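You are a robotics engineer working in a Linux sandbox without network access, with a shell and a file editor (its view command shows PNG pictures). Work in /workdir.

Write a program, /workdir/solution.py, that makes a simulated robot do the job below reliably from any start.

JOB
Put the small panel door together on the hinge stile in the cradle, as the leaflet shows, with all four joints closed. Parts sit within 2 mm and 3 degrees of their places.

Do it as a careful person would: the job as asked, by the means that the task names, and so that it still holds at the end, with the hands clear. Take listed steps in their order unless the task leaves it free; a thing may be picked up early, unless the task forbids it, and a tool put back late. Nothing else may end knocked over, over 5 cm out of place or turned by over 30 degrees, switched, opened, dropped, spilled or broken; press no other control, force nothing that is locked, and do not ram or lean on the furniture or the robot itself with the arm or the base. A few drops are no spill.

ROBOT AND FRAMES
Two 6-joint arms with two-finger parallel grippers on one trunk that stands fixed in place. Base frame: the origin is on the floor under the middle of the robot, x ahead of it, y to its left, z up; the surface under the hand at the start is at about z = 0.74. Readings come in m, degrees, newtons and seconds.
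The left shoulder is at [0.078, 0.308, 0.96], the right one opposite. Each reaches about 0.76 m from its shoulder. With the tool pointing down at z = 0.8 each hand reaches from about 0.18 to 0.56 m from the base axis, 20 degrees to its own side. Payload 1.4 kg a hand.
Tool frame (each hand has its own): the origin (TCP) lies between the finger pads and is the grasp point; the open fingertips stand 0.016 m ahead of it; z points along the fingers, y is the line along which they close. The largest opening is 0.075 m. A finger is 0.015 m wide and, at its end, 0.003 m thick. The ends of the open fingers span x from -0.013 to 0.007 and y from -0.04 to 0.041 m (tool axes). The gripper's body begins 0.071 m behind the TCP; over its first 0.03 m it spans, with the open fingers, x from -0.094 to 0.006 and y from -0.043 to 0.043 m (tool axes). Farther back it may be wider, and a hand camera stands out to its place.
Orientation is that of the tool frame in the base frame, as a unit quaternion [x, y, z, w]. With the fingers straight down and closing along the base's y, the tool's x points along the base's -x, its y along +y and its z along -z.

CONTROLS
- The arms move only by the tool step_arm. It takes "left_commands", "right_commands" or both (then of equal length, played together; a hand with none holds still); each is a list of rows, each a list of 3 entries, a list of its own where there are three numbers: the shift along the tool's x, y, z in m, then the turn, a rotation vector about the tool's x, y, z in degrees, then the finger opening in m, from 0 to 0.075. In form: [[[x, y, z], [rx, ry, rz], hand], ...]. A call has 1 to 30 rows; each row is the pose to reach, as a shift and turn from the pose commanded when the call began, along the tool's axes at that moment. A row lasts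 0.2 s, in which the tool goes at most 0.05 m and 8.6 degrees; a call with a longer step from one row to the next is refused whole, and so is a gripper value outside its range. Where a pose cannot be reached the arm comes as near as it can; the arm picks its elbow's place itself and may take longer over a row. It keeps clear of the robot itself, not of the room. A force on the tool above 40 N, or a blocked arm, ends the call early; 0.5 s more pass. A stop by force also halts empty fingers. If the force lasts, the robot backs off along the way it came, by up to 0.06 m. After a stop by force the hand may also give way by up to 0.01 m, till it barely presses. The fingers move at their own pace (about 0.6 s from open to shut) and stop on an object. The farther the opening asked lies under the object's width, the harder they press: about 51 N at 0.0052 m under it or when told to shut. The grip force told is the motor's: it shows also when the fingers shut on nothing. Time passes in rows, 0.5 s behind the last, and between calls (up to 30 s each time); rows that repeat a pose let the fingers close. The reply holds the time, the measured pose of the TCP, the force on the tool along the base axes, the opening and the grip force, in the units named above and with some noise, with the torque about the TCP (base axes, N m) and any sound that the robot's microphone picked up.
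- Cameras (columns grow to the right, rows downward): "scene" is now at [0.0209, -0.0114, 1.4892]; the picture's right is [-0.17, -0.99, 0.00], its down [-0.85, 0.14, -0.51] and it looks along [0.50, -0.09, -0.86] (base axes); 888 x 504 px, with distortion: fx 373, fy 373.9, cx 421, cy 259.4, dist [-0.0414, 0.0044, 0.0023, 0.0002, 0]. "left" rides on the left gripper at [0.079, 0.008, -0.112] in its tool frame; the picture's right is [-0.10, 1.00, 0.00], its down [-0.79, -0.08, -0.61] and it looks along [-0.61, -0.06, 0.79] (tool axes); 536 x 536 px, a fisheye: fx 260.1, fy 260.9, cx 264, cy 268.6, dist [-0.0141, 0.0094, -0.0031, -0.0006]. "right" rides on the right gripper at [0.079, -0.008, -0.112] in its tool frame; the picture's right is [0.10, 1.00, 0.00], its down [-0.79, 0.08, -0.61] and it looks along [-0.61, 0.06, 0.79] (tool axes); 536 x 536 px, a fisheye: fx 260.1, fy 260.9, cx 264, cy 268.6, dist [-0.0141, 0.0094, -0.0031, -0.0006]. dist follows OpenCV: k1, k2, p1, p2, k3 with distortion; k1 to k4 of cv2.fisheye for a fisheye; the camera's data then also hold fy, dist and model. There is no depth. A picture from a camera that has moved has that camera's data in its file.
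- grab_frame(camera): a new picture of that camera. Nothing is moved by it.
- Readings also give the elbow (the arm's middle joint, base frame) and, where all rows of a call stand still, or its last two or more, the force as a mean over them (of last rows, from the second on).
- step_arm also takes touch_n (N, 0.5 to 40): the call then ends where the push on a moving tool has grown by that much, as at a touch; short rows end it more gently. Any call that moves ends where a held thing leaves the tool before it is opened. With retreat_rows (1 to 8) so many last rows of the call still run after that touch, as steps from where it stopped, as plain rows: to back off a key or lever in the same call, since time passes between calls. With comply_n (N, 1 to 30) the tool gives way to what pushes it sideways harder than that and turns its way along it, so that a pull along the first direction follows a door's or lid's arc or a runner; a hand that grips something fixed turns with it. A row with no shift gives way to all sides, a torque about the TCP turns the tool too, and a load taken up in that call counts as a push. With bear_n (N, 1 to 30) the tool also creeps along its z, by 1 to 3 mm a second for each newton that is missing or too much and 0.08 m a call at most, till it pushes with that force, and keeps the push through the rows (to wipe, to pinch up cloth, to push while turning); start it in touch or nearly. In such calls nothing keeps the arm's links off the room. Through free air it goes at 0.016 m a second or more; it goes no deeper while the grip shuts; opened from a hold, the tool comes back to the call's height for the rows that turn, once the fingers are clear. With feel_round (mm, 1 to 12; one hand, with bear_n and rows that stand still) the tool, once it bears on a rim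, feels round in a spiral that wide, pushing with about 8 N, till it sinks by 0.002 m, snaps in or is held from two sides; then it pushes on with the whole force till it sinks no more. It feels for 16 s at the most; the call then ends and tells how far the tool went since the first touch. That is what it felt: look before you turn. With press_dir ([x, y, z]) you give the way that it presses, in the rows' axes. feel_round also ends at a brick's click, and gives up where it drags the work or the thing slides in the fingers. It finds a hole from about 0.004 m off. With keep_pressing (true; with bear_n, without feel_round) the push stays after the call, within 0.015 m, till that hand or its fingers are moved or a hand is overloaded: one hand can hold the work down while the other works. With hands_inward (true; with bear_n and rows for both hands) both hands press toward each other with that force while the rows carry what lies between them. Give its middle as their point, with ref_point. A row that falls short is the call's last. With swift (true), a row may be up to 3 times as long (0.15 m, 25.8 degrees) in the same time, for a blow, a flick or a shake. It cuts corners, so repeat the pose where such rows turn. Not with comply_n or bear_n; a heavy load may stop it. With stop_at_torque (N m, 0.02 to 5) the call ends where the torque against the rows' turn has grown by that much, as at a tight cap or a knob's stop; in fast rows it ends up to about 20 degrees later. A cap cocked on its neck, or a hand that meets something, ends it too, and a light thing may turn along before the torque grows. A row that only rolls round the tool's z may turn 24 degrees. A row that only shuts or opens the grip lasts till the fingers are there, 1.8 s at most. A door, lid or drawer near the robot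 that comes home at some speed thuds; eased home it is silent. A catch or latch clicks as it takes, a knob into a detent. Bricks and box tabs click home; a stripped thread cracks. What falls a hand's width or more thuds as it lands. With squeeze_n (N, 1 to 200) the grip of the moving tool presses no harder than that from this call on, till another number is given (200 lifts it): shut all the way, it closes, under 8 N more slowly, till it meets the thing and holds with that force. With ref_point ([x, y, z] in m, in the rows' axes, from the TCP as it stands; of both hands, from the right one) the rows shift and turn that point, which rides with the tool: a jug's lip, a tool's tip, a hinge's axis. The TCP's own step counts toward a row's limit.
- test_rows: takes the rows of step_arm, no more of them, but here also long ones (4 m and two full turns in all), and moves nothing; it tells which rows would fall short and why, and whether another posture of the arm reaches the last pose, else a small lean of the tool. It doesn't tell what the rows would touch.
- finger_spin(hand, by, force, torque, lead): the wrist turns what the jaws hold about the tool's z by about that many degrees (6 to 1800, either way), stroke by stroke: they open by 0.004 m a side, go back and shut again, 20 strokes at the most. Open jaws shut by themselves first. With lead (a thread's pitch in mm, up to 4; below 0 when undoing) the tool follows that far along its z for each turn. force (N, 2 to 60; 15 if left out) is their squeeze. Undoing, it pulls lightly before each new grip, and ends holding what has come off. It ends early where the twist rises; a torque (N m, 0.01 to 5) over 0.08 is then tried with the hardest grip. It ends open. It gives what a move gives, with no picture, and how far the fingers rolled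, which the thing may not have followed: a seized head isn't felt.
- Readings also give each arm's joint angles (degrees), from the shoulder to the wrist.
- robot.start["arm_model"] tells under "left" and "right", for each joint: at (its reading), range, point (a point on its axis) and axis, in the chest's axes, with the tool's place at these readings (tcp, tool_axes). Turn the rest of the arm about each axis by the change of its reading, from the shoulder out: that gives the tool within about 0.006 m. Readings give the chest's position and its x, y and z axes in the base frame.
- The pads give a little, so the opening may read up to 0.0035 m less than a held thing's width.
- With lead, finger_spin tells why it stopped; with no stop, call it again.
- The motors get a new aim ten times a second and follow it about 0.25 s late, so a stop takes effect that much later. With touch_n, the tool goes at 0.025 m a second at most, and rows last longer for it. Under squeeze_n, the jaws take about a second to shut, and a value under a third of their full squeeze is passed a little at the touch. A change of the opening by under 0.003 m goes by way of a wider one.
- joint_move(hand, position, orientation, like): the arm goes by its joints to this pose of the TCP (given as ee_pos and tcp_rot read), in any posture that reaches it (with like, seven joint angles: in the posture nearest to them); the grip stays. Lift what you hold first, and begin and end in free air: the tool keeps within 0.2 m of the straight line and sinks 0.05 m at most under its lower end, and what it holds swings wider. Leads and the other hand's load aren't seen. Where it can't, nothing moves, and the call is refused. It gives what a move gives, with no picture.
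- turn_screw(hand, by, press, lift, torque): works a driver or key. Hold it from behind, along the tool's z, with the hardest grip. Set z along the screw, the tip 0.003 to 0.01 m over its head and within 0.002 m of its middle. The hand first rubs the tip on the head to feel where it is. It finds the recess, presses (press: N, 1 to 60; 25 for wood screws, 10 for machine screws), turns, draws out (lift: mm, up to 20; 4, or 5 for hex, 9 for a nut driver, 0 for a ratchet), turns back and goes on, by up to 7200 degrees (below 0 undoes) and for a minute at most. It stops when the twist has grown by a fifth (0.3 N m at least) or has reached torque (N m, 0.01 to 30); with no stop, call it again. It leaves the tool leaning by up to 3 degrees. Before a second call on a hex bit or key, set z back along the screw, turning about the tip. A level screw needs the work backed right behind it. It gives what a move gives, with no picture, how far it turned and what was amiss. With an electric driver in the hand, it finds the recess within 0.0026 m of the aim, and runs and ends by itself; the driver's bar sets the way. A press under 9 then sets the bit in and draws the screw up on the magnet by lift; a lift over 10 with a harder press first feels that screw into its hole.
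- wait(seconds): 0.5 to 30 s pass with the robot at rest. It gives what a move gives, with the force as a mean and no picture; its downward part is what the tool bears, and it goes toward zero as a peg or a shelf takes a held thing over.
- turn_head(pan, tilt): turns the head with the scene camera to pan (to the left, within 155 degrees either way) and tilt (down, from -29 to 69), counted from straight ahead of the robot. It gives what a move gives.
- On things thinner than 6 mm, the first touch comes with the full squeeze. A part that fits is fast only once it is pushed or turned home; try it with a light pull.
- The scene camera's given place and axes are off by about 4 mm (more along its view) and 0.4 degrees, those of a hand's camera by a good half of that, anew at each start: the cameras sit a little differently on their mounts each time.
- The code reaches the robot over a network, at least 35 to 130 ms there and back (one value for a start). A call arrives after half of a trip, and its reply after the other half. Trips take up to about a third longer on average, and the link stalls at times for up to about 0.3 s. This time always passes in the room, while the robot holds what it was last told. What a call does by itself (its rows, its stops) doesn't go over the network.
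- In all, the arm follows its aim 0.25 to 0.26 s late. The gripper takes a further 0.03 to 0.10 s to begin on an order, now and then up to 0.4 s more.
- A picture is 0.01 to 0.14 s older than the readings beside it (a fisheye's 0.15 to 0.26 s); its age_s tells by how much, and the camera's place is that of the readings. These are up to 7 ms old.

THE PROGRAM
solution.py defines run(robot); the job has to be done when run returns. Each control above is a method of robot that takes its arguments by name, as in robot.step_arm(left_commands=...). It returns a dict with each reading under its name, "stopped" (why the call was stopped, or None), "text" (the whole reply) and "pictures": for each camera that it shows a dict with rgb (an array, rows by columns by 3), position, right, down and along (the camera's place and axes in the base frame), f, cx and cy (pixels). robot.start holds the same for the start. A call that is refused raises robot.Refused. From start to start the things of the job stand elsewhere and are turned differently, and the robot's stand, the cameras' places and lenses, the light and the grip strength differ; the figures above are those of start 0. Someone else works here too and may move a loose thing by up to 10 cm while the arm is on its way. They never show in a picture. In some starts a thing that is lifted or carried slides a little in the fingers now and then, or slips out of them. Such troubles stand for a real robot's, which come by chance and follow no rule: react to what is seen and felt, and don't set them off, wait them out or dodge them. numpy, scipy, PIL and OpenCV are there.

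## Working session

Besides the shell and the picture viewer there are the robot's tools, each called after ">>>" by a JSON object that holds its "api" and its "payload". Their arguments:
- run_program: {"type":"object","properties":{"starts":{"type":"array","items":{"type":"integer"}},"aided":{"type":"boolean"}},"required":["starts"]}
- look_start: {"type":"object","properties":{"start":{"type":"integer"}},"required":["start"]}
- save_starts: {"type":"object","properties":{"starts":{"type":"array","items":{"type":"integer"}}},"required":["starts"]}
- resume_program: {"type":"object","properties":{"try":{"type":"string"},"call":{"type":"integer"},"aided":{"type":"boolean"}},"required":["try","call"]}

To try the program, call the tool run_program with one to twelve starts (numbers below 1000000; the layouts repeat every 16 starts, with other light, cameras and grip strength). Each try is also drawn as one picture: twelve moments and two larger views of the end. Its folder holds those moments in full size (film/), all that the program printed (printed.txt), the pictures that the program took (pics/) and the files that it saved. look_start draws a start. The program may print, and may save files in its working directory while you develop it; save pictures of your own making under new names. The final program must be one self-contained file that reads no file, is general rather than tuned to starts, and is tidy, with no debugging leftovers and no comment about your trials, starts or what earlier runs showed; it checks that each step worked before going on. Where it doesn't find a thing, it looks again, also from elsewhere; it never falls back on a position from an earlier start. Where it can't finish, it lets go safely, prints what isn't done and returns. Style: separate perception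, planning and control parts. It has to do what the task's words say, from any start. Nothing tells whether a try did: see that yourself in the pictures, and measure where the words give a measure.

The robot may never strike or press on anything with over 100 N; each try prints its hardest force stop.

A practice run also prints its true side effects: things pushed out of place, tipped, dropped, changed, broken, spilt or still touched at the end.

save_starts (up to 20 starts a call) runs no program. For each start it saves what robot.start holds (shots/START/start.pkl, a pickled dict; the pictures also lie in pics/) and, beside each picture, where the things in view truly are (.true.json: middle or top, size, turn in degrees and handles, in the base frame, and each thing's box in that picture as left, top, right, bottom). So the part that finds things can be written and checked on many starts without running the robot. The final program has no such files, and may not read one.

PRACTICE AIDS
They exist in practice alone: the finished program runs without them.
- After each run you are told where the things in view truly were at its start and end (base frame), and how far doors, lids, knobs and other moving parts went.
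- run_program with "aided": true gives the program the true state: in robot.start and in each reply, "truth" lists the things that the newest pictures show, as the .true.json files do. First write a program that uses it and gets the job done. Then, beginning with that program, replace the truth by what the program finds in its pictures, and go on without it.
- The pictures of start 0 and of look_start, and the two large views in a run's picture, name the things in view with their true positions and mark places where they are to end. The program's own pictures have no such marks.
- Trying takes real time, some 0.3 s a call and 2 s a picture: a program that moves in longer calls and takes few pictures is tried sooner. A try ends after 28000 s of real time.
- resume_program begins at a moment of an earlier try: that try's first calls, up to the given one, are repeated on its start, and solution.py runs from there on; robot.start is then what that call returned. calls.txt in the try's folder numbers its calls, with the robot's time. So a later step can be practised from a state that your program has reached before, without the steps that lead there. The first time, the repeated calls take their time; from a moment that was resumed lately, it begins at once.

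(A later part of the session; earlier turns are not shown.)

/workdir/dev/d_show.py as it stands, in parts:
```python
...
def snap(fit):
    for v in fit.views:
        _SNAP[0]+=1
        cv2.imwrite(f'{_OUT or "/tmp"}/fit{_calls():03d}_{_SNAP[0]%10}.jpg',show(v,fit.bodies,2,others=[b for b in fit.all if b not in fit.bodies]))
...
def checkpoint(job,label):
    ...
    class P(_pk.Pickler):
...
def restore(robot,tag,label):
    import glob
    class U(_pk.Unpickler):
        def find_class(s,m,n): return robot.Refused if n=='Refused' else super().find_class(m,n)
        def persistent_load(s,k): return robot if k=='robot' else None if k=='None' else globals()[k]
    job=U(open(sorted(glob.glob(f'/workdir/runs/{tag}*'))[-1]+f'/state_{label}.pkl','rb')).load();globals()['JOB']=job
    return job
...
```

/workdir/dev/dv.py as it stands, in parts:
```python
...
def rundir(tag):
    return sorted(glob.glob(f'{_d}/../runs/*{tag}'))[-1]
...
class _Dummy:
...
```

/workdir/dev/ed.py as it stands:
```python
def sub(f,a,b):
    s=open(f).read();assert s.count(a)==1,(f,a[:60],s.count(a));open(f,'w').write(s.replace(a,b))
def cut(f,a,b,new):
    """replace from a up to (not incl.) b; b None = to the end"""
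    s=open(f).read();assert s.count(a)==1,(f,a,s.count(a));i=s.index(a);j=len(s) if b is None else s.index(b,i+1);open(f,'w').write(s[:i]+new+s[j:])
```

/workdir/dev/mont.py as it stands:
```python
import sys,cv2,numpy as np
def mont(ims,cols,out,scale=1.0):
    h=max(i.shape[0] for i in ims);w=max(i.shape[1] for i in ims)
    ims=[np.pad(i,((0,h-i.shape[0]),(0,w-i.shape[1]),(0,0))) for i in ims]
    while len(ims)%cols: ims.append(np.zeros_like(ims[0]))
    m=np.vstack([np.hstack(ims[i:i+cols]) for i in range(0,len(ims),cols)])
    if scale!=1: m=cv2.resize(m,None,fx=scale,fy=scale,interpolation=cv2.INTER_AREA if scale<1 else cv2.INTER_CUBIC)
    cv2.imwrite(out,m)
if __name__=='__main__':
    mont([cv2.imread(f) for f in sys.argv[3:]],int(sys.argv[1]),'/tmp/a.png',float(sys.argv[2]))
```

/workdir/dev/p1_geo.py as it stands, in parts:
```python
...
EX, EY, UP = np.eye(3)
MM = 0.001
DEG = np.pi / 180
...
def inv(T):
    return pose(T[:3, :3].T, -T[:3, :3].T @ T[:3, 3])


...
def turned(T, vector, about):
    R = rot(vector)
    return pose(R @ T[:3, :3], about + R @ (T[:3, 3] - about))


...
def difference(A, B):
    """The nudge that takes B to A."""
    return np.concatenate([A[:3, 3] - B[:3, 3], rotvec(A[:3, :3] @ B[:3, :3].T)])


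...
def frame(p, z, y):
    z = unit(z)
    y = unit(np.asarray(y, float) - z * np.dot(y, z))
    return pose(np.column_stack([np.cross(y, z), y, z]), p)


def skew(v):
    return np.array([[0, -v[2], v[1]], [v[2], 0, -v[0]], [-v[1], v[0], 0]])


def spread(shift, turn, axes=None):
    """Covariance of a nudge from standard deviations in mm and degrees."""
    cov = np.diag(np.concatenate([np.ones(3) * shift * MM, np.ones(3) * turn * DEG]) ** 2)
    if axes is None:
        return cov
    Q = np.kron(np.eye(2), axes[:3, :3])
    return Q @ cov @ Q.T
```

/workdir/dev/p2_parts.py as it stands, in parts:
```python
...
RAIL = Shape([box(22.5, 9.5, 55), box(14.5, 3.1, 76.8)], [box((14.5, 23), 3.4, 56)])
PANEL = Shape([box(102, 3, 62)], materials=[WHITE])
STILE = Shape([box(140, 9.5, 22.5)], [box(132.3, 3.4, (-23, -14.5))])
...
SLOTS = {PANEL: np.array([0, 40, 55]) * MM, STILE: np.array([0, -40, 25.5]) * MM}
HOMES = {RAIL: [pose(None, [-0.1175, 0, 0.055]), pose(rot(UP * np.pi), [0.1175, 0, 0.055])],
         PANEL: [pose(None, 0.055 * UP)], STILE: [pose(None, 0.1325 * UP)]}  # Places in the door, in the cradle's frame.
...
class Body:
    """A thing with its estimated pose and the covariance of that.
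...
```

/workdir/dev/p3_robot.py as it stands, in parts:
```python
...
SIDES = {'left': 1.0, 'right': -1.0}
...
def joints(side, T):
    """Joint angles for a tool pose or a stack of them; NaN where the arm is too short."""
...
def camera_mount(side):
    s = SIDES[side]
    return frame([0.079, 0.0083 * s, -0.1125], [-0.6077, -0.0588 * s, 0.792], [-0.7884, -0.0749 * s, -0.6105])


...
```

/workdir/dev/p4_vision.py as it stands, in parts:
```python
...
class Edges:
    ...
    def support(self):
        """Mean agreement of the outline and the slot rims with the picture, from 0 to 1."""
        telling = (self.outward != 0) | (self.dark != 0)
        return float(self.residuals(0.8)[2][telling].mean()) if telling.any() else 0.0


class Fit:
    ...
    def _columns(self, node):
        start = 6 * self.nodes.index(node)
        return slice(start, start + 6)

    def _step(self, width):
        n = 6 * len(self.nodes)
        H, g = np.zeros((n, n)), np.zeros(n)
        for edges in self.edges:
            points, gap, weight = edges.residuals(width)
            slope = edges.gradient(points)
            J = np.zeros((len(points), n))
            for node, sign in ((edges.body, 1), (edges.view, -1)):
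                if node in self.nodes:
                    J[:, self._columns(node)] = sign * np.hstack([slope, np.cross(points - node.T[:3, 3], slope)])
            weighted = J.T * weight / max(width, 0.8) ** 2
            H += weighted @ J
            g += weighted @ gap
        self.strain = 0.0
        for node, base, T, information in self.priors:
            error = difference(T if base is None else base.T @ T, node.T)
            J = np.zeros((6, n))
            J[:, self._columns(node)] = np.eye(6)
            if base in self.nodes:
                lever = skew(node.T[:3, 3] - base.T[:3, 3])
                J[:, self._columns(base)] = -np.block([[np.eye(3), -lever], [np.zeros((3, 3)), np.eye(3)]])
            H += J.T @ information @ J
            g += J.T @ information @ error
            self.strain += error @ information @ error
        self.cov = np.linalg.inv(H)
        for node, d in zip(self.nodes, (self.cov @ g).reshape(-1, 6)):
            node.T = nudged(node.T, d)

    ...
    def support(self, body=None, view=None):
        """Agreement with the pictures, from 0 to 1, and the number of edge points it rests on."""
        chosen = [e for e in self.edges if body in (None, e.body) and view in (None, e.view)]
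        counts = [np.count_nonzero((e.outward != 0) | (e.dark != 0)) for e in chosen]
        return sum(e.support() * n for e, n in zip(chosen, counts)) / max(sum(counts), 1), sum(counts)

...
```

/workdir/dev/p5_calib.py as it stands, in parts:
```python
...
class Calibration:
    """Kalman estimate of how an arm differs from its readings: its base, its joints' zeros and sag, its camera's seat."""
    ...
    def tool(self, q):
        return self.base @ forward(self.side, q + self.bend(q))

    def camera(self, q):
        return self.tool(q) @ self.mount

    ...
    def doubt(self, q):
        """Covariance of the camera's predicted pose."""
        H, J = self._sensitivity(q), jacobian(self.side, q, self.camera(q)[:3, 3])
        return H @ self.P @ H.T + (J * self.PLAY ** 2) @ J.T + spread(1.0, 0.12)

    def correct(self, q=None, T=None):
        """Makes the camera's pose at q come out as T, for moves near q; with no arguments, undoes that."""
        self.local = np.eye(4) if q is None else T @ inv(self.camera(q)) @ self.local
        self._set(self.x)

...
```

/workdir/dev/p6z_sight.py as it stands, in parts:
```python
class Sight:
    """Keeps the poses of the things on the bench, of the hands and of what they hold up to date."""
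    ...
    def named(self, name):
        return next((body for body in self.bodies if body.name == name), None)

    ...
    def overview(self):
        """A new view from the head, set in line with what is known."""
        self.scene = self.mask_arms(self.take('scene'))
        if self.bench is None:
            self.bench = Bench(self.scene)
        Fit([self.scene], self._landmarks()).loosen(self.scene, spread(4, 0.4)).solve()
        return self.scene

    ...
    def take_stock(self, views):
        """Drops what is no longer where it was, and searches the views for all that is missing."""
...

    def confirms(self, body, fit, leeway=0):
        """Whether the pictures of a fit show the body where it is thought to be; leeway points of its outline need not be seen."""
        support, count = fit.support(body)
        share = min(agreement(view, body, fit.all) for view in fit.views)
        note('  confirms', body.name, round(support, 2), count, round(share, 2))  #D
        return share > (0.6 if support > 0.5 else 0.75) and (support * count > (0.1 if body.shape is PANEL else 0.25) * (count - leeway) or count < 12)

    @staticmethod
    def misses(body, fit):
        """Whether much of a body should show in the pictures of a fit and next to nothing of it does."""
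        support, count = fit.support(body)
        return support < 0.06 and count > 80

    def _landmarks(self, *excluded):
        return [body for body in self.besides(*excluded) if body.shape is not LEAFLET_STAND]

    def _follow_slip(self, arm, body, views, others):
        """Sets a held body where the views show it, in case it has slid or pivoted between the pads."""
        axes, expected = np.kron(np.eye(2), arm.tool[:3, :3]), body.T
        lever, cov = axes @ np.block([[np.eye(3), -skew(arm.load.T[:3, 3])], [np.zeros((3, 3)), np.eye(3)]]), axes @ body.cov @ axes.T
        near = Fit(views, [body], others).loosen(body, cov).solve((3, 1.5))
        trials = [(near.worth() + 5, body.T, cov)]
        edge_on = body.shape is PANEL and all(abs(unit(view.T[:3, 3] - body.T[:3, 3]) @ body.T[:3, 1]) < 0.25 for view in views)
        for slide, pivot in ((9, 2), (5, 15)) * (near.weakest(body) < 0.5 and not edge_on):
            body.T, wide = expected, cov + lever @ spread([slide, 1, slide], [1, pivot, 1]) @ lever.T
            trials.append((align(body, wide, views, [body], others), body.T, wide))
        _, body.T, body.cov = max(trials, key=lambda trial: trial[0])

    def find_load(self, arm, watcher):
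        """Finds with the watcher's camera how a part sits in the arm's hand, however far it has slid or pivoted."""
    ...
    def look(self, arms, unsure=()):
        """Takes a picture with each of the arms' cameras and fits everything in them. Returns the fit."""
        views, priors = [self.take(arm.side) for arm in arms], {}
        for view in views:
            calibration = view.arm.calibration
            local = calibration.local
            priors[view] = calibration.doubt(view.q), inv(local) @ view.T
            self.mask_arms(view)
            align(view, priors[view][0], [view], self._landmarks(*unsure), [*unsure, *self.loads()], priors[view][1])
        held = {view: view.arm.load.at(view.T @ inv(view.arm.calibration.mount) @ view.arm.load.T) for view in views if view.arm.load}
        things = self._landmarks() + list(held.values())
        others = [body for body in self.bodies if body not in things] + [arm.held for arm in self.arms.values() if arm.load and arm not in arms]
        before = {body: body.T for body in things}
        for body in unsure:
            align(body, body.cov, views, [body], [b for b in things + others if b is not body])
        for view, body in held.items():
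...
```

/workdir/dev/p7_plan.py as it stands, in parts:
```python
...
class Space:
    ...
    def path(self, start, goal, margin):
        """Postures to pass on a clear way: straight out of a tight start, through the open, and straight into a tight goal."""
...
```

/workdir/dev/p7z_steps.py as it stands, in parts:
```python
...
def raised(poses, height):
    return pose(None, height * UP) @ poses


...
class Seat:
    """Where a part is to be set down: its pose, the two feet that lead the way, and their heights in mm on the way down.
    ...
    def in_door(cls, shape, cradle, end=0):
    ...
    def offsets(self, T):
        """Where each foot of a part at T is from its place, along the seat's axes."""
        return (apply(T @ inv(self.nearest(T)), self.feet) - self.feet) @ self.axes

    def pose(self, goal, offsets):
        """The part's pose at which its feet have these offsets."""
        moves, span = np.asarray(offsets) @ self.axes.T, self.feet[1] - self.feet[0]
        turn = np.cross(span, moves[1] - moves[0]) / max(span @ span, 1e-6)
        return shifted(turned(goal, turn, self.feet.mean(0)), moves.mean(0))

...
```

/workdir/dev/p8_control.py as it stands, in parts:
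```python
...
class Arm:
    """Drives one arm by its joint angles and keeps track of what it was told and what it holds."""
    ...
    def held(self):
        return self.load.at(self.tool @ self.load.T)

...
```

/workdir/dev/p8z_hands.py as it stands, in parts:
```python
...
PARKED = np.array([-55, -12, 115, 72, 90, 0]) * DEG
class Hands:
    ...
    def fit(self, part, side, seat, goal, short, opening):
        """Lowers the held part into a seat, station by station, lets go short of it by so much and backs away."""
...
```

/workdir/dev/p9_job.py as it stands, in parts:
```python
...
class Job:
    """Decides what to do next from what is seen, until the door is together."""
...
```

```bash
cd /workdir/dev; cat > ob.py <<'E'
from dv import *
import dv
dv.snap=lambda f:None
def pics(tag):
    d=rundir(tag);o={}
    for f in glob.glob(d+'/pics/*.png'):
        n,c=os.path.basename(f)[:-4].split('_')
        if int(n): o[int(n)]=(c,f)
    return dict(sorted(o.items()))
def load(c,f):
    p={k:(np.array(v) if isinstance(v,list) else v) for k,v in json.load(open(f[:-4]+'.json')).items()};p['rgb']=cv2.imread(f)[...,::-1].copy();return p
def qof(c,f):
    p=json.load(open(f[:-4]+'.json'));T=frame(p['position'],p['along'],p['down']);return joints(c,T@inv(camera_mount(c)))
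class Rob:
    Refused=dv._Dummy.Refused
    def __init__(s,tag): s.P=pics(tag);s.next={}
    def grab_frame(s,camera): return {'pictures':{camera:load(*s.P[s.next[camera]])}}
def mk(tag):
    r=Rob(tag);job=Job.__new__(Job);job.robot=r;job.arms={}
    for side in SIDES:
        a=Arm.__new__(Arm);a.robot,a.side,a.calibration,a.load,a.q,a.width=r,side,Calibration(side),None,PARKED,.075;job.arms[side]=a
    job.sight=Sight(r,job.arms);dv.JOB=job;return job
def feed(job,*ns):
    for n in ns:
        c,f=job.robot.P[n];job.robot.next[c]=n
        if c!='scene': job.arms[c].q=qof(c,f)
    return [job.arms.get(job.robot.P[n][0]) for n in ns]
if __name__=='__main__':
    tag,upto=sys.argv[1],int(sys.argv[2]);job=mk(tag);S=job.sight;dv.note=lambda *a:None
    feed(job,7);S.take_stock([S.overview()]);k=0
    for n,(c,f) in job.robot.P.items():
        if c=='scene' or n>upto: continue
        a=job.arms[c];q=qof(c,f)
        if not all(np.abs(q-s).max()>8*DEG for s in a.calibration.postures): continue
        for b in job.arms.values(): b.q=PARKED
        feed(job,n);k+=1
        if k==7: S.bodies=[b for b in S.bodies if b.shape not in (RAIL,PANEL,STILE)]
        old=copy.deepcopy(a.calibration);a.calibration.correct();fit=S.look([a]);s=fit.support()
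        if s[0]<.35 or s[1]<60: a.calibration=old
        print(n,c[0],f'{s[0]:.2f}/{s[1]}',end='; ',flush=True)
    dv._OUT=rundir(tag);job.robot.P=None;checkpoint(job,'ob')
E
export OMP_NUM_THREADS=1; (time python ob.py 050_start5028 456) > /tmp/o1 2>&1 & (python ob.py 050_start5036 388) > /tmp/o2 2>&1; wait; cat /tmp/o1 /tmp/o2
```

```text
15 r 0.63/573; 19 r 0.58/510; 23 r 0.65/649; 30 l 0.64/729; 34 l 0.58/802; 38 l 0.65/718; 42 l 0.64/367; 46 l 0.72/481; 50 l 0.35/312; 56 r 0.53/509; 62 l 0.54/416; 66 l 0.65/369; 74 r 0.75/324; 89 l 0.67/251; 96 r 0.41/312; 105 l 0.63/402; 113 l 0.67/172; 119 l 0.54/423; 123 l 0.58/341; 129 l 0.82/81; 137 l 0.77/108; 151 l 0.60/486; 161 l 0.49/371; 169 l 0.00/0; 171 l 0.00/0; 176 l 0.00/0; 183 l 0.72/180; 202 l 0.00/0; 203 r 0.45/427; 206 l 0.65/174; 241 l 0.51/322; 252 l 0.81/33; 255 l 0.82/17; 258 l 0.75/5; 262 l 0.80/53; 268 l 0.71/340; 269 r 0.68/558; 310 l 0.40/283; 316 l 0.38/326; 320 l 0.36/357; 332 l 0.21/50; 333 r 0.10/63; 336 l 0.24/65; 337 r 0.10/63; 339 l 0.24/66; 340 r 0.10/63; 343 l 0.24/66; 344 r 0.10/63; 347 l 0.26/65; 348 r 0.09/61; 350 l 0.26/82; 351 r 0.08/61; 353 l 0.25/112; 354 r 0.08/60; 356 l 0.16/122; 357 r 0.08/61; 361 l 0.12/124; 362 r 0.08/58; 365 l 0.13/124; 366 r 0.08/60; 368 l 0.31/84; 369 r 0.08/59; 372 l 0.20/68; 373 r 0.09/56; 375 l 0.22/82; 376 r 0.09/57; 378 l 0.21/115; 379 r 0.09/57; 381 l 0.22/122; 382 r 0.07/54; 384 l 0.10/118; 385 r 0.08/54; 388 l 0.06/169; 389 r 0.08/55; 392 l 0.05/176; 393 r 0.07/49; 395 l 0.05/186; 396 r 0.07/52; 400 l 0.13/176; 401 r 0.05/8; 407 r 0.61/420; 412 r 0.41/333; 426 r 0.30/346; 428 r 0.32/216; 432 r 0.35/290; 437 l 0.32/362; 441 l 0.37/431; 447 l 0.44/450; 
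real	0m24.863s
user	0m24.119s
sys	0m0.395s
11 r 0.53/554; 15 r 0.50/599; 19 r 0.56/567; 25 l 0.69/562; 29 l 0.59/552; 33 l 0.70/673; 37 l 0.42/517; 44 r 0.46/148; 48 r 0.59/489; 52 r 0.50/482; 56 r 0.48/334; 62 l 0.56/352; 69 r 0.54/659; 76 r 0.43/564; 91 r 0.75/140; 92 l 0.36/209; 97 l 0.32/355; 101 l 0.23/365; 104 l 0.20/373; 109 l 0.16/372; 119 l 0.30/272; 120 r 0.46/502; 123 l 0.31/275; 127 l 0.30/274; 131 l 0.26/307; 134 l 0.30/270; 138 l 0.26/303; 142 l 0.30/302; 147 l 0.27/306; 150 l 0.27/307; 154 l 0.31/269; 159 l 0.30/273; 163 l 0.27/303; 168 l 0.29/276; 171 l 0.31/273; 174 l 0.33/302; 177 l 0.25/300; 192 l 0.67/245; 211 l 0.57/15; 212 r 0.29/208; 216 l 0.60/282; 217 r 0.23/208; 220 r 0.18/208; 224 r 0.13/208; 227 r 0.09/207; 230 r 0.07/208; 235 r 0.07/208; 239 l 0.44/191; 240 r 0.11/209; 248 l 0.48/312; 251 l 0.49/365; 254 l 0.52/471; 259 r 0.63/516; 264 l 0.54/245; 270 l 0.57/378; 278 l 0.60/237; 287 l 0.67/252; 290 l 0.66/160; 293 l 0.60/357; 297 l 0.42/352; 303 l 0.58/242; 320 l 0.57/246; 321 r 0.45/510; 327 l 0.66/326; 338 l 0.58/364; 346 r 0.43/406; 349 r 0.46/399; 363 r 0.45/148; 364 l 0.10/335; 369 l 0.52/311; 376 l 0.56/355; 
```

```bash
cd /workdir/dev; cat > ob2.py <<'E'
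from ob import *
def setup(tag,shape,ref,h):
    r=Rob(tag);job=restore(r,tag,'ob');dv.JOB=job;S=job.sight;C=S.named('cradle').T
    for nm,sh,H in [('rail 1',RAIL,HOMES[RAIL][0]),('rail 2',RAIL,HOMES[RAIL][1])]+[('panel',PANEL,HOMES[PANEL][0])]*(shape is STILE):
        b=Body(nm,sh,C@H,spread(1,1));b.anchor=(spread([1,1,.6],[1,1,.7],b.T),b.T);S.bodies.append(b)
    if shape is PANEL: S.bodies.append(Body('stile',STILE,S.named('panel rest').T@pose(None,SLOTS[STILE]),spread(1.5,1)))
    a,w=feed(job,ref,ref+1);a.width=.018 if shape is STILE else .005;w.width=.047 if shape is STILE else .034
    a.calibration.correct();w.calibration.correct()
    seat=Seat.in_door(shape,C)
    L=inv(a.tool)@raised(seat.home,h)
    # square it between the pads
    y=np.sign(L[1,1])*EY;L=turned(L,np.cross(L[:3,1],y),0*UP);L[1,3]=0
    a.load=Body('stile' if shape is STILE else 'panel',shape,L,spread(3,3));a.girth=a.width
    return job,a,w,seat
def play(job,a,w,seat,ns,mute=False):
    S=job.sight
    for n in ns:
        eyes=feed(job,n,n+1);pred=seat.offsets(a.held.T);L0=a.load.T;c0=[e.calibration.camera(e.q) for e in eyes]
        dv._calls=lambda:n
        fit=S.look(eyes);o=seat.offsets(a.held.T);h=fit.bodies[-1]
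        j=[np.concatenate([(d:=difference(v.T,c))[:3]@seat.axes/MM,d[3:]@seat.axes/DEG]) for v,c in zip(fit.views,c0)]
        lm=[tuple(np.sum([(s*k,k) for b in fit.bodies[:-1] for s,k in [fit.support(b,v)]],0).astype(int).tolist()) for v in fit.views]
        print(n,'feet',(o/MM).round().astype(int).ravel(),'jump',*[x.round(1) for x in j],'lm',*lm,'held',*[f'{s:.2f}/{k}' for v in fit.views for s,k in [fit.support(h,v)]],'D'*a.load.doubtful)
        if os.environ.get('SNAP'): snap(fit)
if __name__=='__main__':
    np.set_printoptions(precision=1)
    dv.note=lambda *a:None
    tag=sys.argv[1];shape=STILE if sys.argv[2]=='s' else PANEL
    job,a,w,seat=setup(tag,shape,int(sys.argv[3]),.029 if shape is STILE else .145)
    ns=[n for n,(c,f) in job.robot.P.items() if int(sys.argv[4])<=n<=int(sys.argv[5]) and c==a.side and n+1 in job.robot.P]
    feed(job,ns[0],ns[0]+1);job.sight.find_load(a,w)
    play(job,a,w,seat,ns)
E
export OMP_NUM_THREADS=1; rm -f /tmp/fit*.jpg; SNAP=1 python ob2.py 050_start5028 s 461 457 500 > /tmp/o1 2>&1 & python ob2.py 050_start5036 p 398 389 438 >/tmp/o2 2>&1; wait; cat /tmp/o1 /tmp/o2 | sed 's/  */ /g'
```

```text
457 feet [ 1 -2 61 1 -2 56] jump [ 0.4 0. -0.1 -0. 0. 0. ] [-0.2 -0. -0.1 0. -0. -0. ] lm (106, 181) (206, 327) held 0.68/152 0.50/164 
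461 feet [ 0 1 35 0 1 35] jump [ 1.7 0.2 1. 0.1 -0. -0.1] [ 0.1 -0.4 -0.3 0.1 -0. -0.1] lm (138, 210) (181, 308) held 0.59/132 0.46/166 
464 feet [-2 -2 28 -2 -1 23] jump [-1.4 1.7 0.1 -0.2 0. 0.2] [ 0.1 -0.2 -0.2 0. 0. 0. ] lm (162, 238) (175, 298) held 0.67/105 0.52/166 
467 feet [ 0 -4 22 -1 -4 14] jump [-0.6 -0.4 -0.3 -0.1 -0.1 -0. ] [ 0.1 0.1 -0.1 -0. 0. 0. ] lm (160, 229) (190, 319) held 0.65/104 0.44/163 
470 feet [ 5 -7 15 5 -8 15] jump [ 1.4 0.6 -1.9 -0.3 -0.1 -0.1] [-1.3 -0.8 -0.5 0.1 -0.1 -0. ] lm (133, 197) (162, 254) held 0.57/107 0.47/166 
473 feet [ -5 -13 16 -5 -13 16] jump [-0.3 -1.3 -1. 0.3 -0. 0.1] [ 0.6 1.7 1.2 -0.3 0.1 0. ] lm (124, 202) (158, 250) held 0.56/108 0.46/164 
476 feet [ -2 -12 17 -2 -11 16] jump [-0.7 2.3 1.7 -0.5 0.2 0.1] [-0.8 -1.7 -0.9 0.3 -0.1 -0. ] lm (123, 195) (158, 249) held 0.60/106 0.48/165 
480 feet [ 0 1 23 0 0 20] jump [ 0.1 0.5 0.3 -0.2 -0.1 -0. ] [-0.1 -2.1 -1.3 0.4 -0. 0. ] lm (144, 257) (152, 296) held 0.42/106 0.47/159 
483 feet [ 2 6 36 2 5 31] jump [-1.4 -1.1 1.7 -0.5 0.2 0. ] [ 0.1 -0.1 -0.2 0. 0. -0. ] lm (146, 276) (133, 322) held 0.43/104 0.41/159 
488 feet [ 5 15 36 5 14 35] jump [ 0.5 -0.8 -1.1 1. -0.2 0. ] [ 0.6 3.6 2.5 -0.7 0.1 -0. ] lm (196, 320) (161, 310) held 0.81/151 0.49/149 
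492 feet [ 3 13 37 3 11 35] jump [ 0.3 -0.4 -0. 0.1 0.1 0. ] [-0. -0.1 -0.3 0.1 0. -0. ] lm (186, 299) (162, 325) held 0.76/101 0.55/153 
495 feet [ 4 11 48 3 9 50] jump [ 0.6 -0.7 0.2 0.1 0.1 -0.1] [ 0. 0. 0.1 -0. 0. -0. ] lm (181, 297) (169, 332) held 0.77/101 0.54/159 
499 feet [ 1 7 34 1 7 32] jump [-0.3 0.9 0.3 -0.2 0.1 0. ] [ 0. -0. -0.4 0. -0. -0. ] lm (167, 294) (162, 304) held 0.65/101 0.50/161 
389 feet [ -1 0 165 -1 -2 165] jump [ 1.5 0.2 -0.2 0. 0. -0. ] [-0.2 -0.2 -0.1 0. -0. 0. ] lm (92, 143) (160, 277) held 0.32/129 0.16/156 
393 feet [ 2 4 136 2 5 137] jump [-2.2 1. 0.7 -0. -0. 0.3] [ 0.1 -0. -0.4 0.1 0. -0. ] lm (95, 141) (161, 275) held 0.35/117 0.20/230 
398 feet [ 2 1 132 2 1 133] jump [ 0.5 0.7 0.8 0.2 -0.2 -0. ] [-0.1 0.1 0.1 0. 0. -0. ] lm (90, 135) (160, 275) held 0.35/115 0.16/167 
402 feet [ 3 -1 150 3 -14 150] jump [ 1.6 -0.7 -0.5 -0.1 0.2 -0.1] [-0.1 -0.2 0.1 -0.1 -0.1 0. ] lm (95, 155) (159, 274) held 0.31/184 0.14/164 
406 feet [ 3 -1 144 3 -15 144] jump [-0.7 -1.8 -4.5 -0.9 0.5 0.2] [-0.1 -0. 0.2 0.1 0. -0. ] lm (94, 158) (157, 273) held 0.31/129 0.14/167 
409 feet [ -1 6 125 -2 -5 126] jump [-1.6 1.8 5.2 0.8 -0.5 0. ] [ 0.3 -0. -0.1 0.1 0.1 -0. ] lm (97, 173) (154, 263) held 0.29/172 0.14/172 
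412 feet [ 0 5 121 0 4 120] jump [-0.1 0.1 0. 0. 0. 0.1] [ 0.3 1.2 -0.1 0. -0. 0. ] lm (106, 165) (157, 271) held 0.36/105 0.19/174 
415 feet [ 8 6 120 7 -7 118] jump [ 1.1 -0. -1.2 0.1 -0. -0. ] [-0.6 -0.5 0.3 -0.1 0.1 -0. ] lm (109, 198) (153, 263) held 0.30/172 0.11/178 
419 feet [ -1 2 119 -1 2 113] jump [ 0.4 0.7 0.6 0.1 -0. -0.1] [ 0.4 0.1 -0.1 0. -0.1 -0. ] lm (95, 166) (147, 252) held 0.28/117 0.17/174 
422 feet [ 1 3 115 1 0 118] jump [-2. -0.7 1.3 0. -0.1 0. ] [ 0.3 -0.2 0. -0. 0. -0. ] lm (92, 176) (147, 254) held 0.25/115 0.15/175 
427 feet [ 0 2 101 0 2 100] jump [-0.7 0.7 -1.6 -0.2 0.1 0.2] [-0.5 -0.8 0. 0. 0. -0.1] lm (91, 169) (131, 229) held 0.24/112 0.17/176 
430 feet [ 1 3 60 1 4 64] jump [ 3.8 -0.2 0.2 -0. 0. -0.1] [-0.2 0.5 -0.1 0.1 -0.1 0.2] lm (80, 146) (93, 182) held 0.12/41 0.20/157 
434 feet [-2 2 52 -2 3 53] jump [-1.2 0.9 0.3 0.2 -0.1 0.2] [ 0.3 1.1 0.1 -0.1 0. 0.1] lm (91, 154) (77, 162) held 0.08/33 0.22/149 D
436 feet [-2 1 51 -2 3 52] jump [-0.2 -0.4 -0.7 -0.1 0.1 -0.1] [ 0. -0.3 -0.1 -0. 0. -0. ] lm (92, 157) (74, 159) held 0.07/33 0.22/149 D
438 feet [-2 2 51 -2 3 52] jump [-0.1 -0. -0. 0. 0. 0. ] [-0. -0. 0. -0. -0. 0.] lm (90, 156) (77, 162) held 0.07/33 0.22/149 D
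```

```bash
cd /workdir/dev; python - <<'E'
import cv2,glob,numpy as np
a=[]
for n in (461,464,467,470,473,480,483,488):
    fs=sorted(glob.glob(f'/tmp/fit{n}_*.jpg'),key=lambda f:__import__('os').path.getmtime(f))
    im=cv2.imread(fs[0])[20:700,380:720].copy();cv2.putText(im,str(n),(2,20),0,.7,(0,0,255),2);a.append(im)
cv2.imwrite('/tmp/a.jpg',np.vstack([np.hstack(a[:4]),np.hstack(a[4:])]))
E
sed -n 455,492p ../runs/050_start5028/calls.txt | tr '\n' ';'
```

```text
455 1003.1 s step_arm;456 1006.1 s step_arm;457 1006.1 s grab_frame;458 1006.2 s grab_frame;459 1009.5 s step_arm;460 1012.5 s step_arm;461 1012.5 s grab_frame;462 1012.6 s grab_frame;463 1015.9 s step_arm;464 1018.8 s step_arm;465 1018.9 s grab_frame;466 1019.0 s grab_frame;467 1022.1 s step_arm;468 1025.1 s step_arm;469 1025.1 s grab_frame;470 1025.2 s grab_frame;471 1027.9 s step_arm;472 1027.9 s grab_frame;473 1028.0 s grab_frame;474 1031.0 s step_arm;475 1031.1 s grab_frame;476 1031.2 s grab_frame;477 1033.8 s step_arm;478 1033.8 s grab_frame;479 1033.9 s grab_frame;480 1036.5 s step_arm;481 1036.6 s grab_frame;482 1036.7 s grab_frame;483 1042.4 s step_arm;484 1044.7 s step_arm;485 1044.8 s grab_frame;486 1044.9 s grab_frame;487 1051.0 s step_arm;488 1053.3 s step_arm;489 1053.3 s grab_frame;490 1053.4 s grab_frame;491 1056.8 s step_arm;492 1056.9 s grab_frame;
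```

View /tmp/a.jpg

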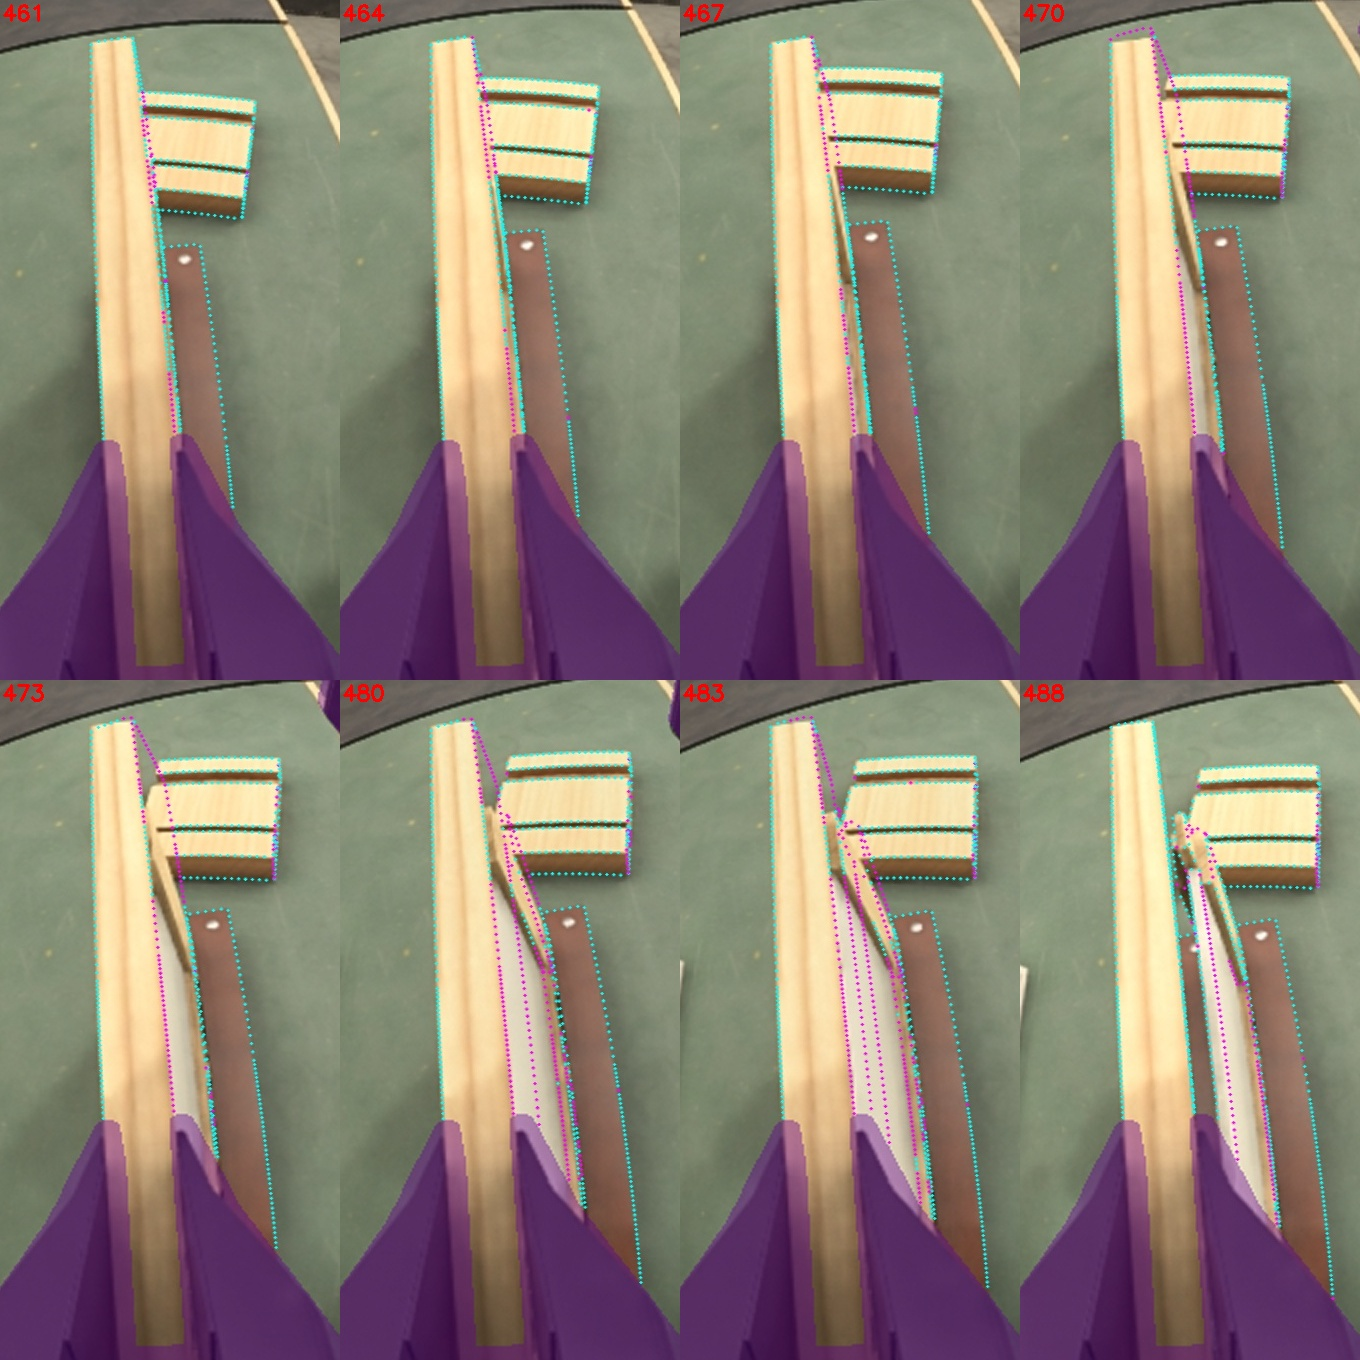

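```bash
cd /workdir/dev; cat > sq.py <<'E'
from dv import *
import dv
R={}
for f in sorted(glob.glob('/workdir/runs/04[1468]_start*/state_hover_*.pkl')+glob.glob('/workdir/runs/03[125]_start*/state_hover_*.pkl')):
    tag,label=f.split('/')[-2],f.split('state_')[1][:-4]
    try: job=restore(dv._Dummy(),tag+'/..//'+tag,label) if 0 else restore(dv._Dummy(),tag,label)
    except Exception as e: continue
    for a in job.arms.values():
        if a.load:
            L=a.load.T;k=np.abs(L[1,:3]).argmax();n=L[:3,k]*np.sign(L[1,k])
            R.setdefault((label[6],a.side[0]),[]).append((n[2]/DEG,-n[0]/DEG,(L[:3,3]-[0,0,.008])@n/MM,int(tag.split('start')[1]),a.tool[2,2]))
for k,v in R.items():
    v=np.array(v);print(k,len(v),'mean',v[:,:3].mean(0).round(2),'sd',v[:,:3].std(0).round(2),'mad',(1.48*np.median(np.abs(v[:,:3]-np.median(v[:,:3],0)),0)).round(2))
    print('   worst',[tuple(r.round(1).tolist()) for r in v[np.argsort(-np.abs(v[:,:2]).max(1))[:5]]])
pickle.dump(R,open('/tmp/sq.pkl','wb'))
E
time python sq.py
```

```text
('p', 'r') 31 mean [ 0.04  0.22 -0.12] sd [0.17 0.17 0.59] mad [0.11 0.19 0.63]
   worst [(0.2, 0.5, -0.3, 296.0, -0.4), (0.0, 0.5, 0.3, 293.0, -0.4), (0.1, 0.5, -0.1, 181.0, -0.5), (0.1, 0.5, -0.3, 289.0, -0.3), (0.1, 0.4, 0.3, 304.0, -0.6)]
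('r', 'l') 85 mean [ 0.23 -0.09  0.6 ] sd [0.49 0.29 0.46] mad [0.42 0.23 0.53]
   worst [(-1.5, -0.6, 0.3, 250.0, -0.4), (1.3, 0.3, -0.2, 220.0, -0.2), (1.3, -0.1, -0.1, 284.0, 0.0), (1.3, 0.1, -0.1, 303.0, -0.1), (1.2, -0.2, 0.4, 188.0, 0.0)]
('s', 'r') 48 mean [ 0.14  0.23 -0.95] sd [0.28 0.32 0.54] mad [0.3  0.24 0.63]
   worst [(0.6, -1.1, -0.5, 356.0, -0.5), (0.2, 0.9, -2.4, 185.0, -0.5), (0.9, -0.3, -0.8, 314.0, -0.5), (-0.3, 0.8, -1.5, 287.0, -0.5), (-0.3, 0.8, -1.8, 191.0, -0.5)]
('p', 'l') 22 mean [-0.01 -0.07  0.21] sd [0.15 0.11 0.44] mad [0.16 0.09 0.35]
   worst [(-0.4, -0.1, 0.4, 292.0, -0.1), (-0.2, -0.3, 0.5, 308.0, -0.1), (-0.3, -0.1, -0.7, 220.0, -0.1), (-0.1, -0.3, -0.1, 356.0, -0.0), (-0.1, 0.2, 0.9, 311.0, -0.3)]
('r', 'r') 22 mean [-0.24  0.04 -0.38] sd [0.36 0.25 0.58] mad [0.26 0.25 0.7 ]
   worst [(-1.0, -0.4, -0.3, 292.0, -0.4), (-0.7, -0.3, -1.0, 286.0, -0.3), (-0.7, 0.2, -1.3, 191.0, 0.0), (0.5, -0.0, -0.2, 314.0, -0.8), (-0.5, 0.3, -0.9, 302.0, -0.3)]
('s', 'l') 5 mean [ 0.05 -0.36  0.21] sd [0.09 0.26 0.36] mad [0.09 0.37 0.39]
   worst [(0.0, -0.7, 0.0, 300.0, -0.1), (0.2, -0.6, 0.3, 284.0, -0.1), (0.1, -0.3, 0.7, 204.0, -0.1), (-0.0, -0.2, -0.3, 220.0, -0.1), (-0.0, -0.0, 0.3, 188.0, -0.1)]
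real	0m6.332s
user	0m1.600s
sys	0m3.866s
```

```bash
cd /workdir/dev; python - <<'E'
from ed import *
sub('p1_geo.py','''def spread(shift''','''def lever(arm):
    """The nudge of a frame per nudge of another that carries it at the end of the arm."""
    return np.block([[np.eye(3), -skew(arm)], [np.zeros((3, 3)), np.eye(3)]])


def spread(shift''')
sub('p4_vision.py','''                lever = skew(node.T[:3, 3] - base.T[:3, 3])
                J[:, self._columns(base)] = -np.block([[np.eye(3), -lever], [np.zeros((3, 3)), np.eye(3)]])
''','''                J[:, self._columns(base)] = -lever(node.T[:3, 3] - base.T[:3, 3])
''')
sub('p6z_sight.py','''    def _follow_slip(self''','''    @staticmethod
    def _square_up(load):
        """Sets a held part flat between the pads, where it can slide and pivot but hardly lean."""
        normal = load.T[:3, np.abs(load.T[1, :3]).argmax()]
        load.T = turned(load.T, np.cross(normal, EY) * np.sign(normal[1]), 0 * UP)
        load.T[1, 3] = np.clip(load.T[1, 3], -1.2 * MM, 1.2 * MM)
        flat, swing = np.diag([1, 0, 1, 0, 1, 0]), lever(load.T[:3, 3])
        load.cov = flat @ load.cov @ flat + swing @ spread([0, 0.6, 0], [0.2, 0, 0.2]) @ swing.T

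    def _follow_slip(self''')
sub('p6z_sight.py','''        lever, cov = axes @ np.block([[np.eye(3), -skew(arm.load.T[:3, 3])], [np.zeros((3, 3)), np.eye(3)]]), axes @ body.cov @ axes.T''','''        swing, cov = axes @ lever(arm.load.T[:3, 3]), axes @ body.cov @ axes.T''')
sub('p6z_sight.py','''cov + lever @ spread([slide, 1, slide], [1, pivot, 1]) @ lever.T''','''cov + swing @ spread([slide, 0, slide], [0, pivot, 0]) @ swing.T''')
sub('p6z_sight.py','''        for view in views:
            calibration = view.arm.calibration
            local = calibration.local
            priors[view] = calibration.doubt(view.q), inv(local) @ view.T
''','''        for view in views:
            if view.arm.load:
                self._square_up(view.arm.load)
            priors[view] = view.arm.calibration.doubt(view.q), inv(view.arm.calibration.local) @ view.T
''')
E
export OMP_NUM_THREADS=1; rm -f /tmp/fit*.jpg;  python ob2.py 050_start5028 s 461 457 500 > /tmp/o1 2>&1 & SNAP=1 python ob2.py 050_start5036 p 398 389 438 >/tmp/o2 2>&1; wait; cat /tmp/o1 /tmp/o2 | sed 's/  */ /g'
```

```text
457 feet [ 1 -2 61 1 -2 56] jump [ 0.3 -0. -0. 0. 0. 0. ] [-0.2 -0. -0. 0. -0. -0. ] lm (106, 181) (206, 327) held 0.71/101 0.51/163 
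461 feet [ 0 3 34 0 3 34] jump [ 1.2 -0. 1.2 0.1 -0. -0.1] [ 0.3 0. -0.2 0.1 -0. -0.1] lm (139, 211) (180, 308) held 0.58/102 0.48/166 
464 feet [-2 2 27 -2 2 23] jump [-1.2 1.2 -0.1 -0. 0. 0.2] [ 0.2 0.1 0.1 -0. 0. 0. ] lm (166, 253) (174, 297) held 0.57/102 0.54/163 
467 feet [ 1 2 20 1 1 12] jump [ 0.5 -0.2 -0.3 -0.1 -0. -0.1] [ 0.1 -0.1 -0.2 0. 0. 0. ] lm (174, 296) (191, 321) held 0.63/102 0.47/158 
470 feet [ 2 2 13 2 0 13] jump [ 0.5 -1.1 -0. -0. -0. -0.1] [-1.4 -0. -0.3 0. -0.1 -0. ] lm (159, 273) (162, 257) held 0.69/103 0.53/155 
473 feet [ 3 2 12 3 1 14] jump [-1. 0.7 0.4 0. -0. 0.1] [-0.2 -0.2 0.2 0. -0. -0. ] lm (138, 257) (158, 244) held 0.71/102 0.58/152 
476 feet [ 2 -2 14 2 -2 14] jump [ 0.6 0.4 -1.2 -0.2 0.1 0. ] [ 0. 0.3 0.3 -0.1 0. 0. ] lm (139, 250) (159, 255) held 0.68/102 0.56/157 
480 feet [ 3 8 22 3 6 19] jump [ 0.1 -1.1 0.1 0.1 -0. -0.1] [ 0.5 -1.4 -0.6 0.2 0. 0.1] lm (169, 319) (164, 316) held 0.70/102 0.58/140 
483 feet [ 3 12 35 3 10 31] jump [-0.5 0.5 1.6 -0.7 0.2 0. ] [-0.6 -1.5 -1. 0.3 -0.1 -0. ] lm (163, 321) (160, 347) held 0.68/103 0.49/149 
488 feet [ 5 15 36 5 13 35] jump [-0.5 0.3 -1.1 0.8 -0.3 0.1] [ 0.5 2.5 1.7 -0.4 0.1 -0. ] lm (180, 340) (141, 339) held 0.82/101 0.49/149 
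492 feet [ 3 12 37 3 10 36] jump [ 0.1 -0.7 0.3 0.1 0. 0. ] [ 0.2 -0.3 0.2 0. 0. -0. ] lm (163, 298) (136, 336) held 0.76/101 0.54/152 
495 feet [ 3 11 48 3 8 51] jump [ 0.7 -0.4 0.1 0.1 0. -0.1] [-0. -0.1 -0.2 0. 0. -0. ] lm (164, 295) (138, 333) held 0.77/101 0.54/159 
499 feet [ 0 6 35 0 6 32] jump [-0.3 1.3 0.4 -0.2 0.1 0.1] [-0.4 0.1 -0.3 0. -0. -0. ] lm (176, 323) (173, 357) held 0.65/102 0.50/161 
389 feet [ -4 -1 165 -4 -1 165] jump [ 0.2 0. -0. 0. 0. 0. ] [-0. 0. 0. -0. -0. 0.] lm (90, 128) (159, 275) held 0.30/115 0.18/154 
393 feet [ 2 4 136 2 5 137] jump [-0.4 1.3 0.5 -0. 0. 0.2] [-0.1 -0.2 -0.6 0.1 -0. -0. ] lm (95, 141) (160, 274) held 0.36/115 0.20/230 
398 feet [ 2 1 132 2 1 133] jump [ 0.2 0.7 0.7 0.2 -0.2 -0. ] [-0. 0.1 0.1 0. 0.1 -0. ] lm (91, 136) (160, 275) held 0.35/115 0.16/167 
402 feet [ 0 -1 150 0 -1 151] jump [-0.3 -1. 0.2 -0.2 0.2 -0. ] [ 0.1 -0.1 -0. -0.1 -0. 0. ] lm (92, 133) (158, 274) held 0.33/117 0.18/160 
406 feet [ 0 0 144 0 0 144] jump [ 0.2 -1.7 -4.3 -0.8 0.5 0.1] [-0.2 -0. 0.3 0. -0. 0. ] lm (93, 134) (158, 274) held 0.32/115 0.19/162 
409 feet [ 1 6 125 1 7 126] jump [ 1.2 2. 3.4 0.8 -0.5 -0. ] [ 0.2 0.2 0. 0.1 -0. 0. ] lm (97, 155) (157, 269) held 0.34/108 0.18/170 
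412 feet [ 1 5 121 1 4 120] jump [-1.5 0.3 0.7 0.1 0. 0.1] [ 0.1 0.4 -0.1 -0. 0.1 -0. ] lm (105, 165) (158, 271) held 0.37/106 0.19/174 
415 feet [ 3 6 120 3 5 117] jump [-0.8 -0.2 -0.3 0. -0. 0. ] [-0.2 -0.3 0.1 -0. 0.1 0. ] lm (109, 166) (155, 266) held 0.36/106 0.17/170 
419 feet [ -2 3 119 -2 14 112] jump [ 1.7 0.8 0. 0.1 -0. -0.1] [ 0.2 0.1 -0.1 0. -0.1 -0. ] lm (95, 153) (156, 266) held 0.31/104 0.21/172 
422 feet [ 4 3 115 4 12 117] jump [-0. -0.6 0.5 -0. -0. 0. ] [ 0.1 -0.3 -0. 0. -0. 0. ] lm (93, 153) (157, 269) held 0.29/102 0.18/170 
427 feet [ 4 2 101 4 14 99] jump [-0.7 0.1 -1.2 -0. 0.1 0.1] [-0.2 0.1 0.2 -0. 0. -0. ] lm (92, 154) (147, 256) held 0.28/85 0.19/172 
430 feet [ 6 1 60 6 12 61] jump [ 2.1 0.1 0.6 -0. -0. -0.2] [ 0. 0.5 -0.2 0.1 -0. 0.1] lm (80, 146) (109, 213) held 0.09/27 0.20/163 D
434 feet [ 5 0 52 4 12 48] jump [-1.7 1.1 0.3 0.2 -0.1 0.3] [ 0. 0.3 0.1 -0. 0. -0. ] lm (92, 154) (100, 203) held 0.02/16 0.21/150 
436 feet [ 6 0 52 6 12 48] jump [-0.1 -0.5 -0.7 -0.1 0.1 -0.1] [ 0. -0.2 0. -0.1 0. -0. ] lm (91, 157) (100, 191) held 0.02/15 0.24/148 
438 feet [ 5 0 52 5 12 48] jump [-0.3 0.1 -0. -0.1 0. 0. ] [-0. -0.2 -0.1 0. -0. -0. ] lm (90, 156) (101, 206) held 0.02/15 0.20/160 
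```

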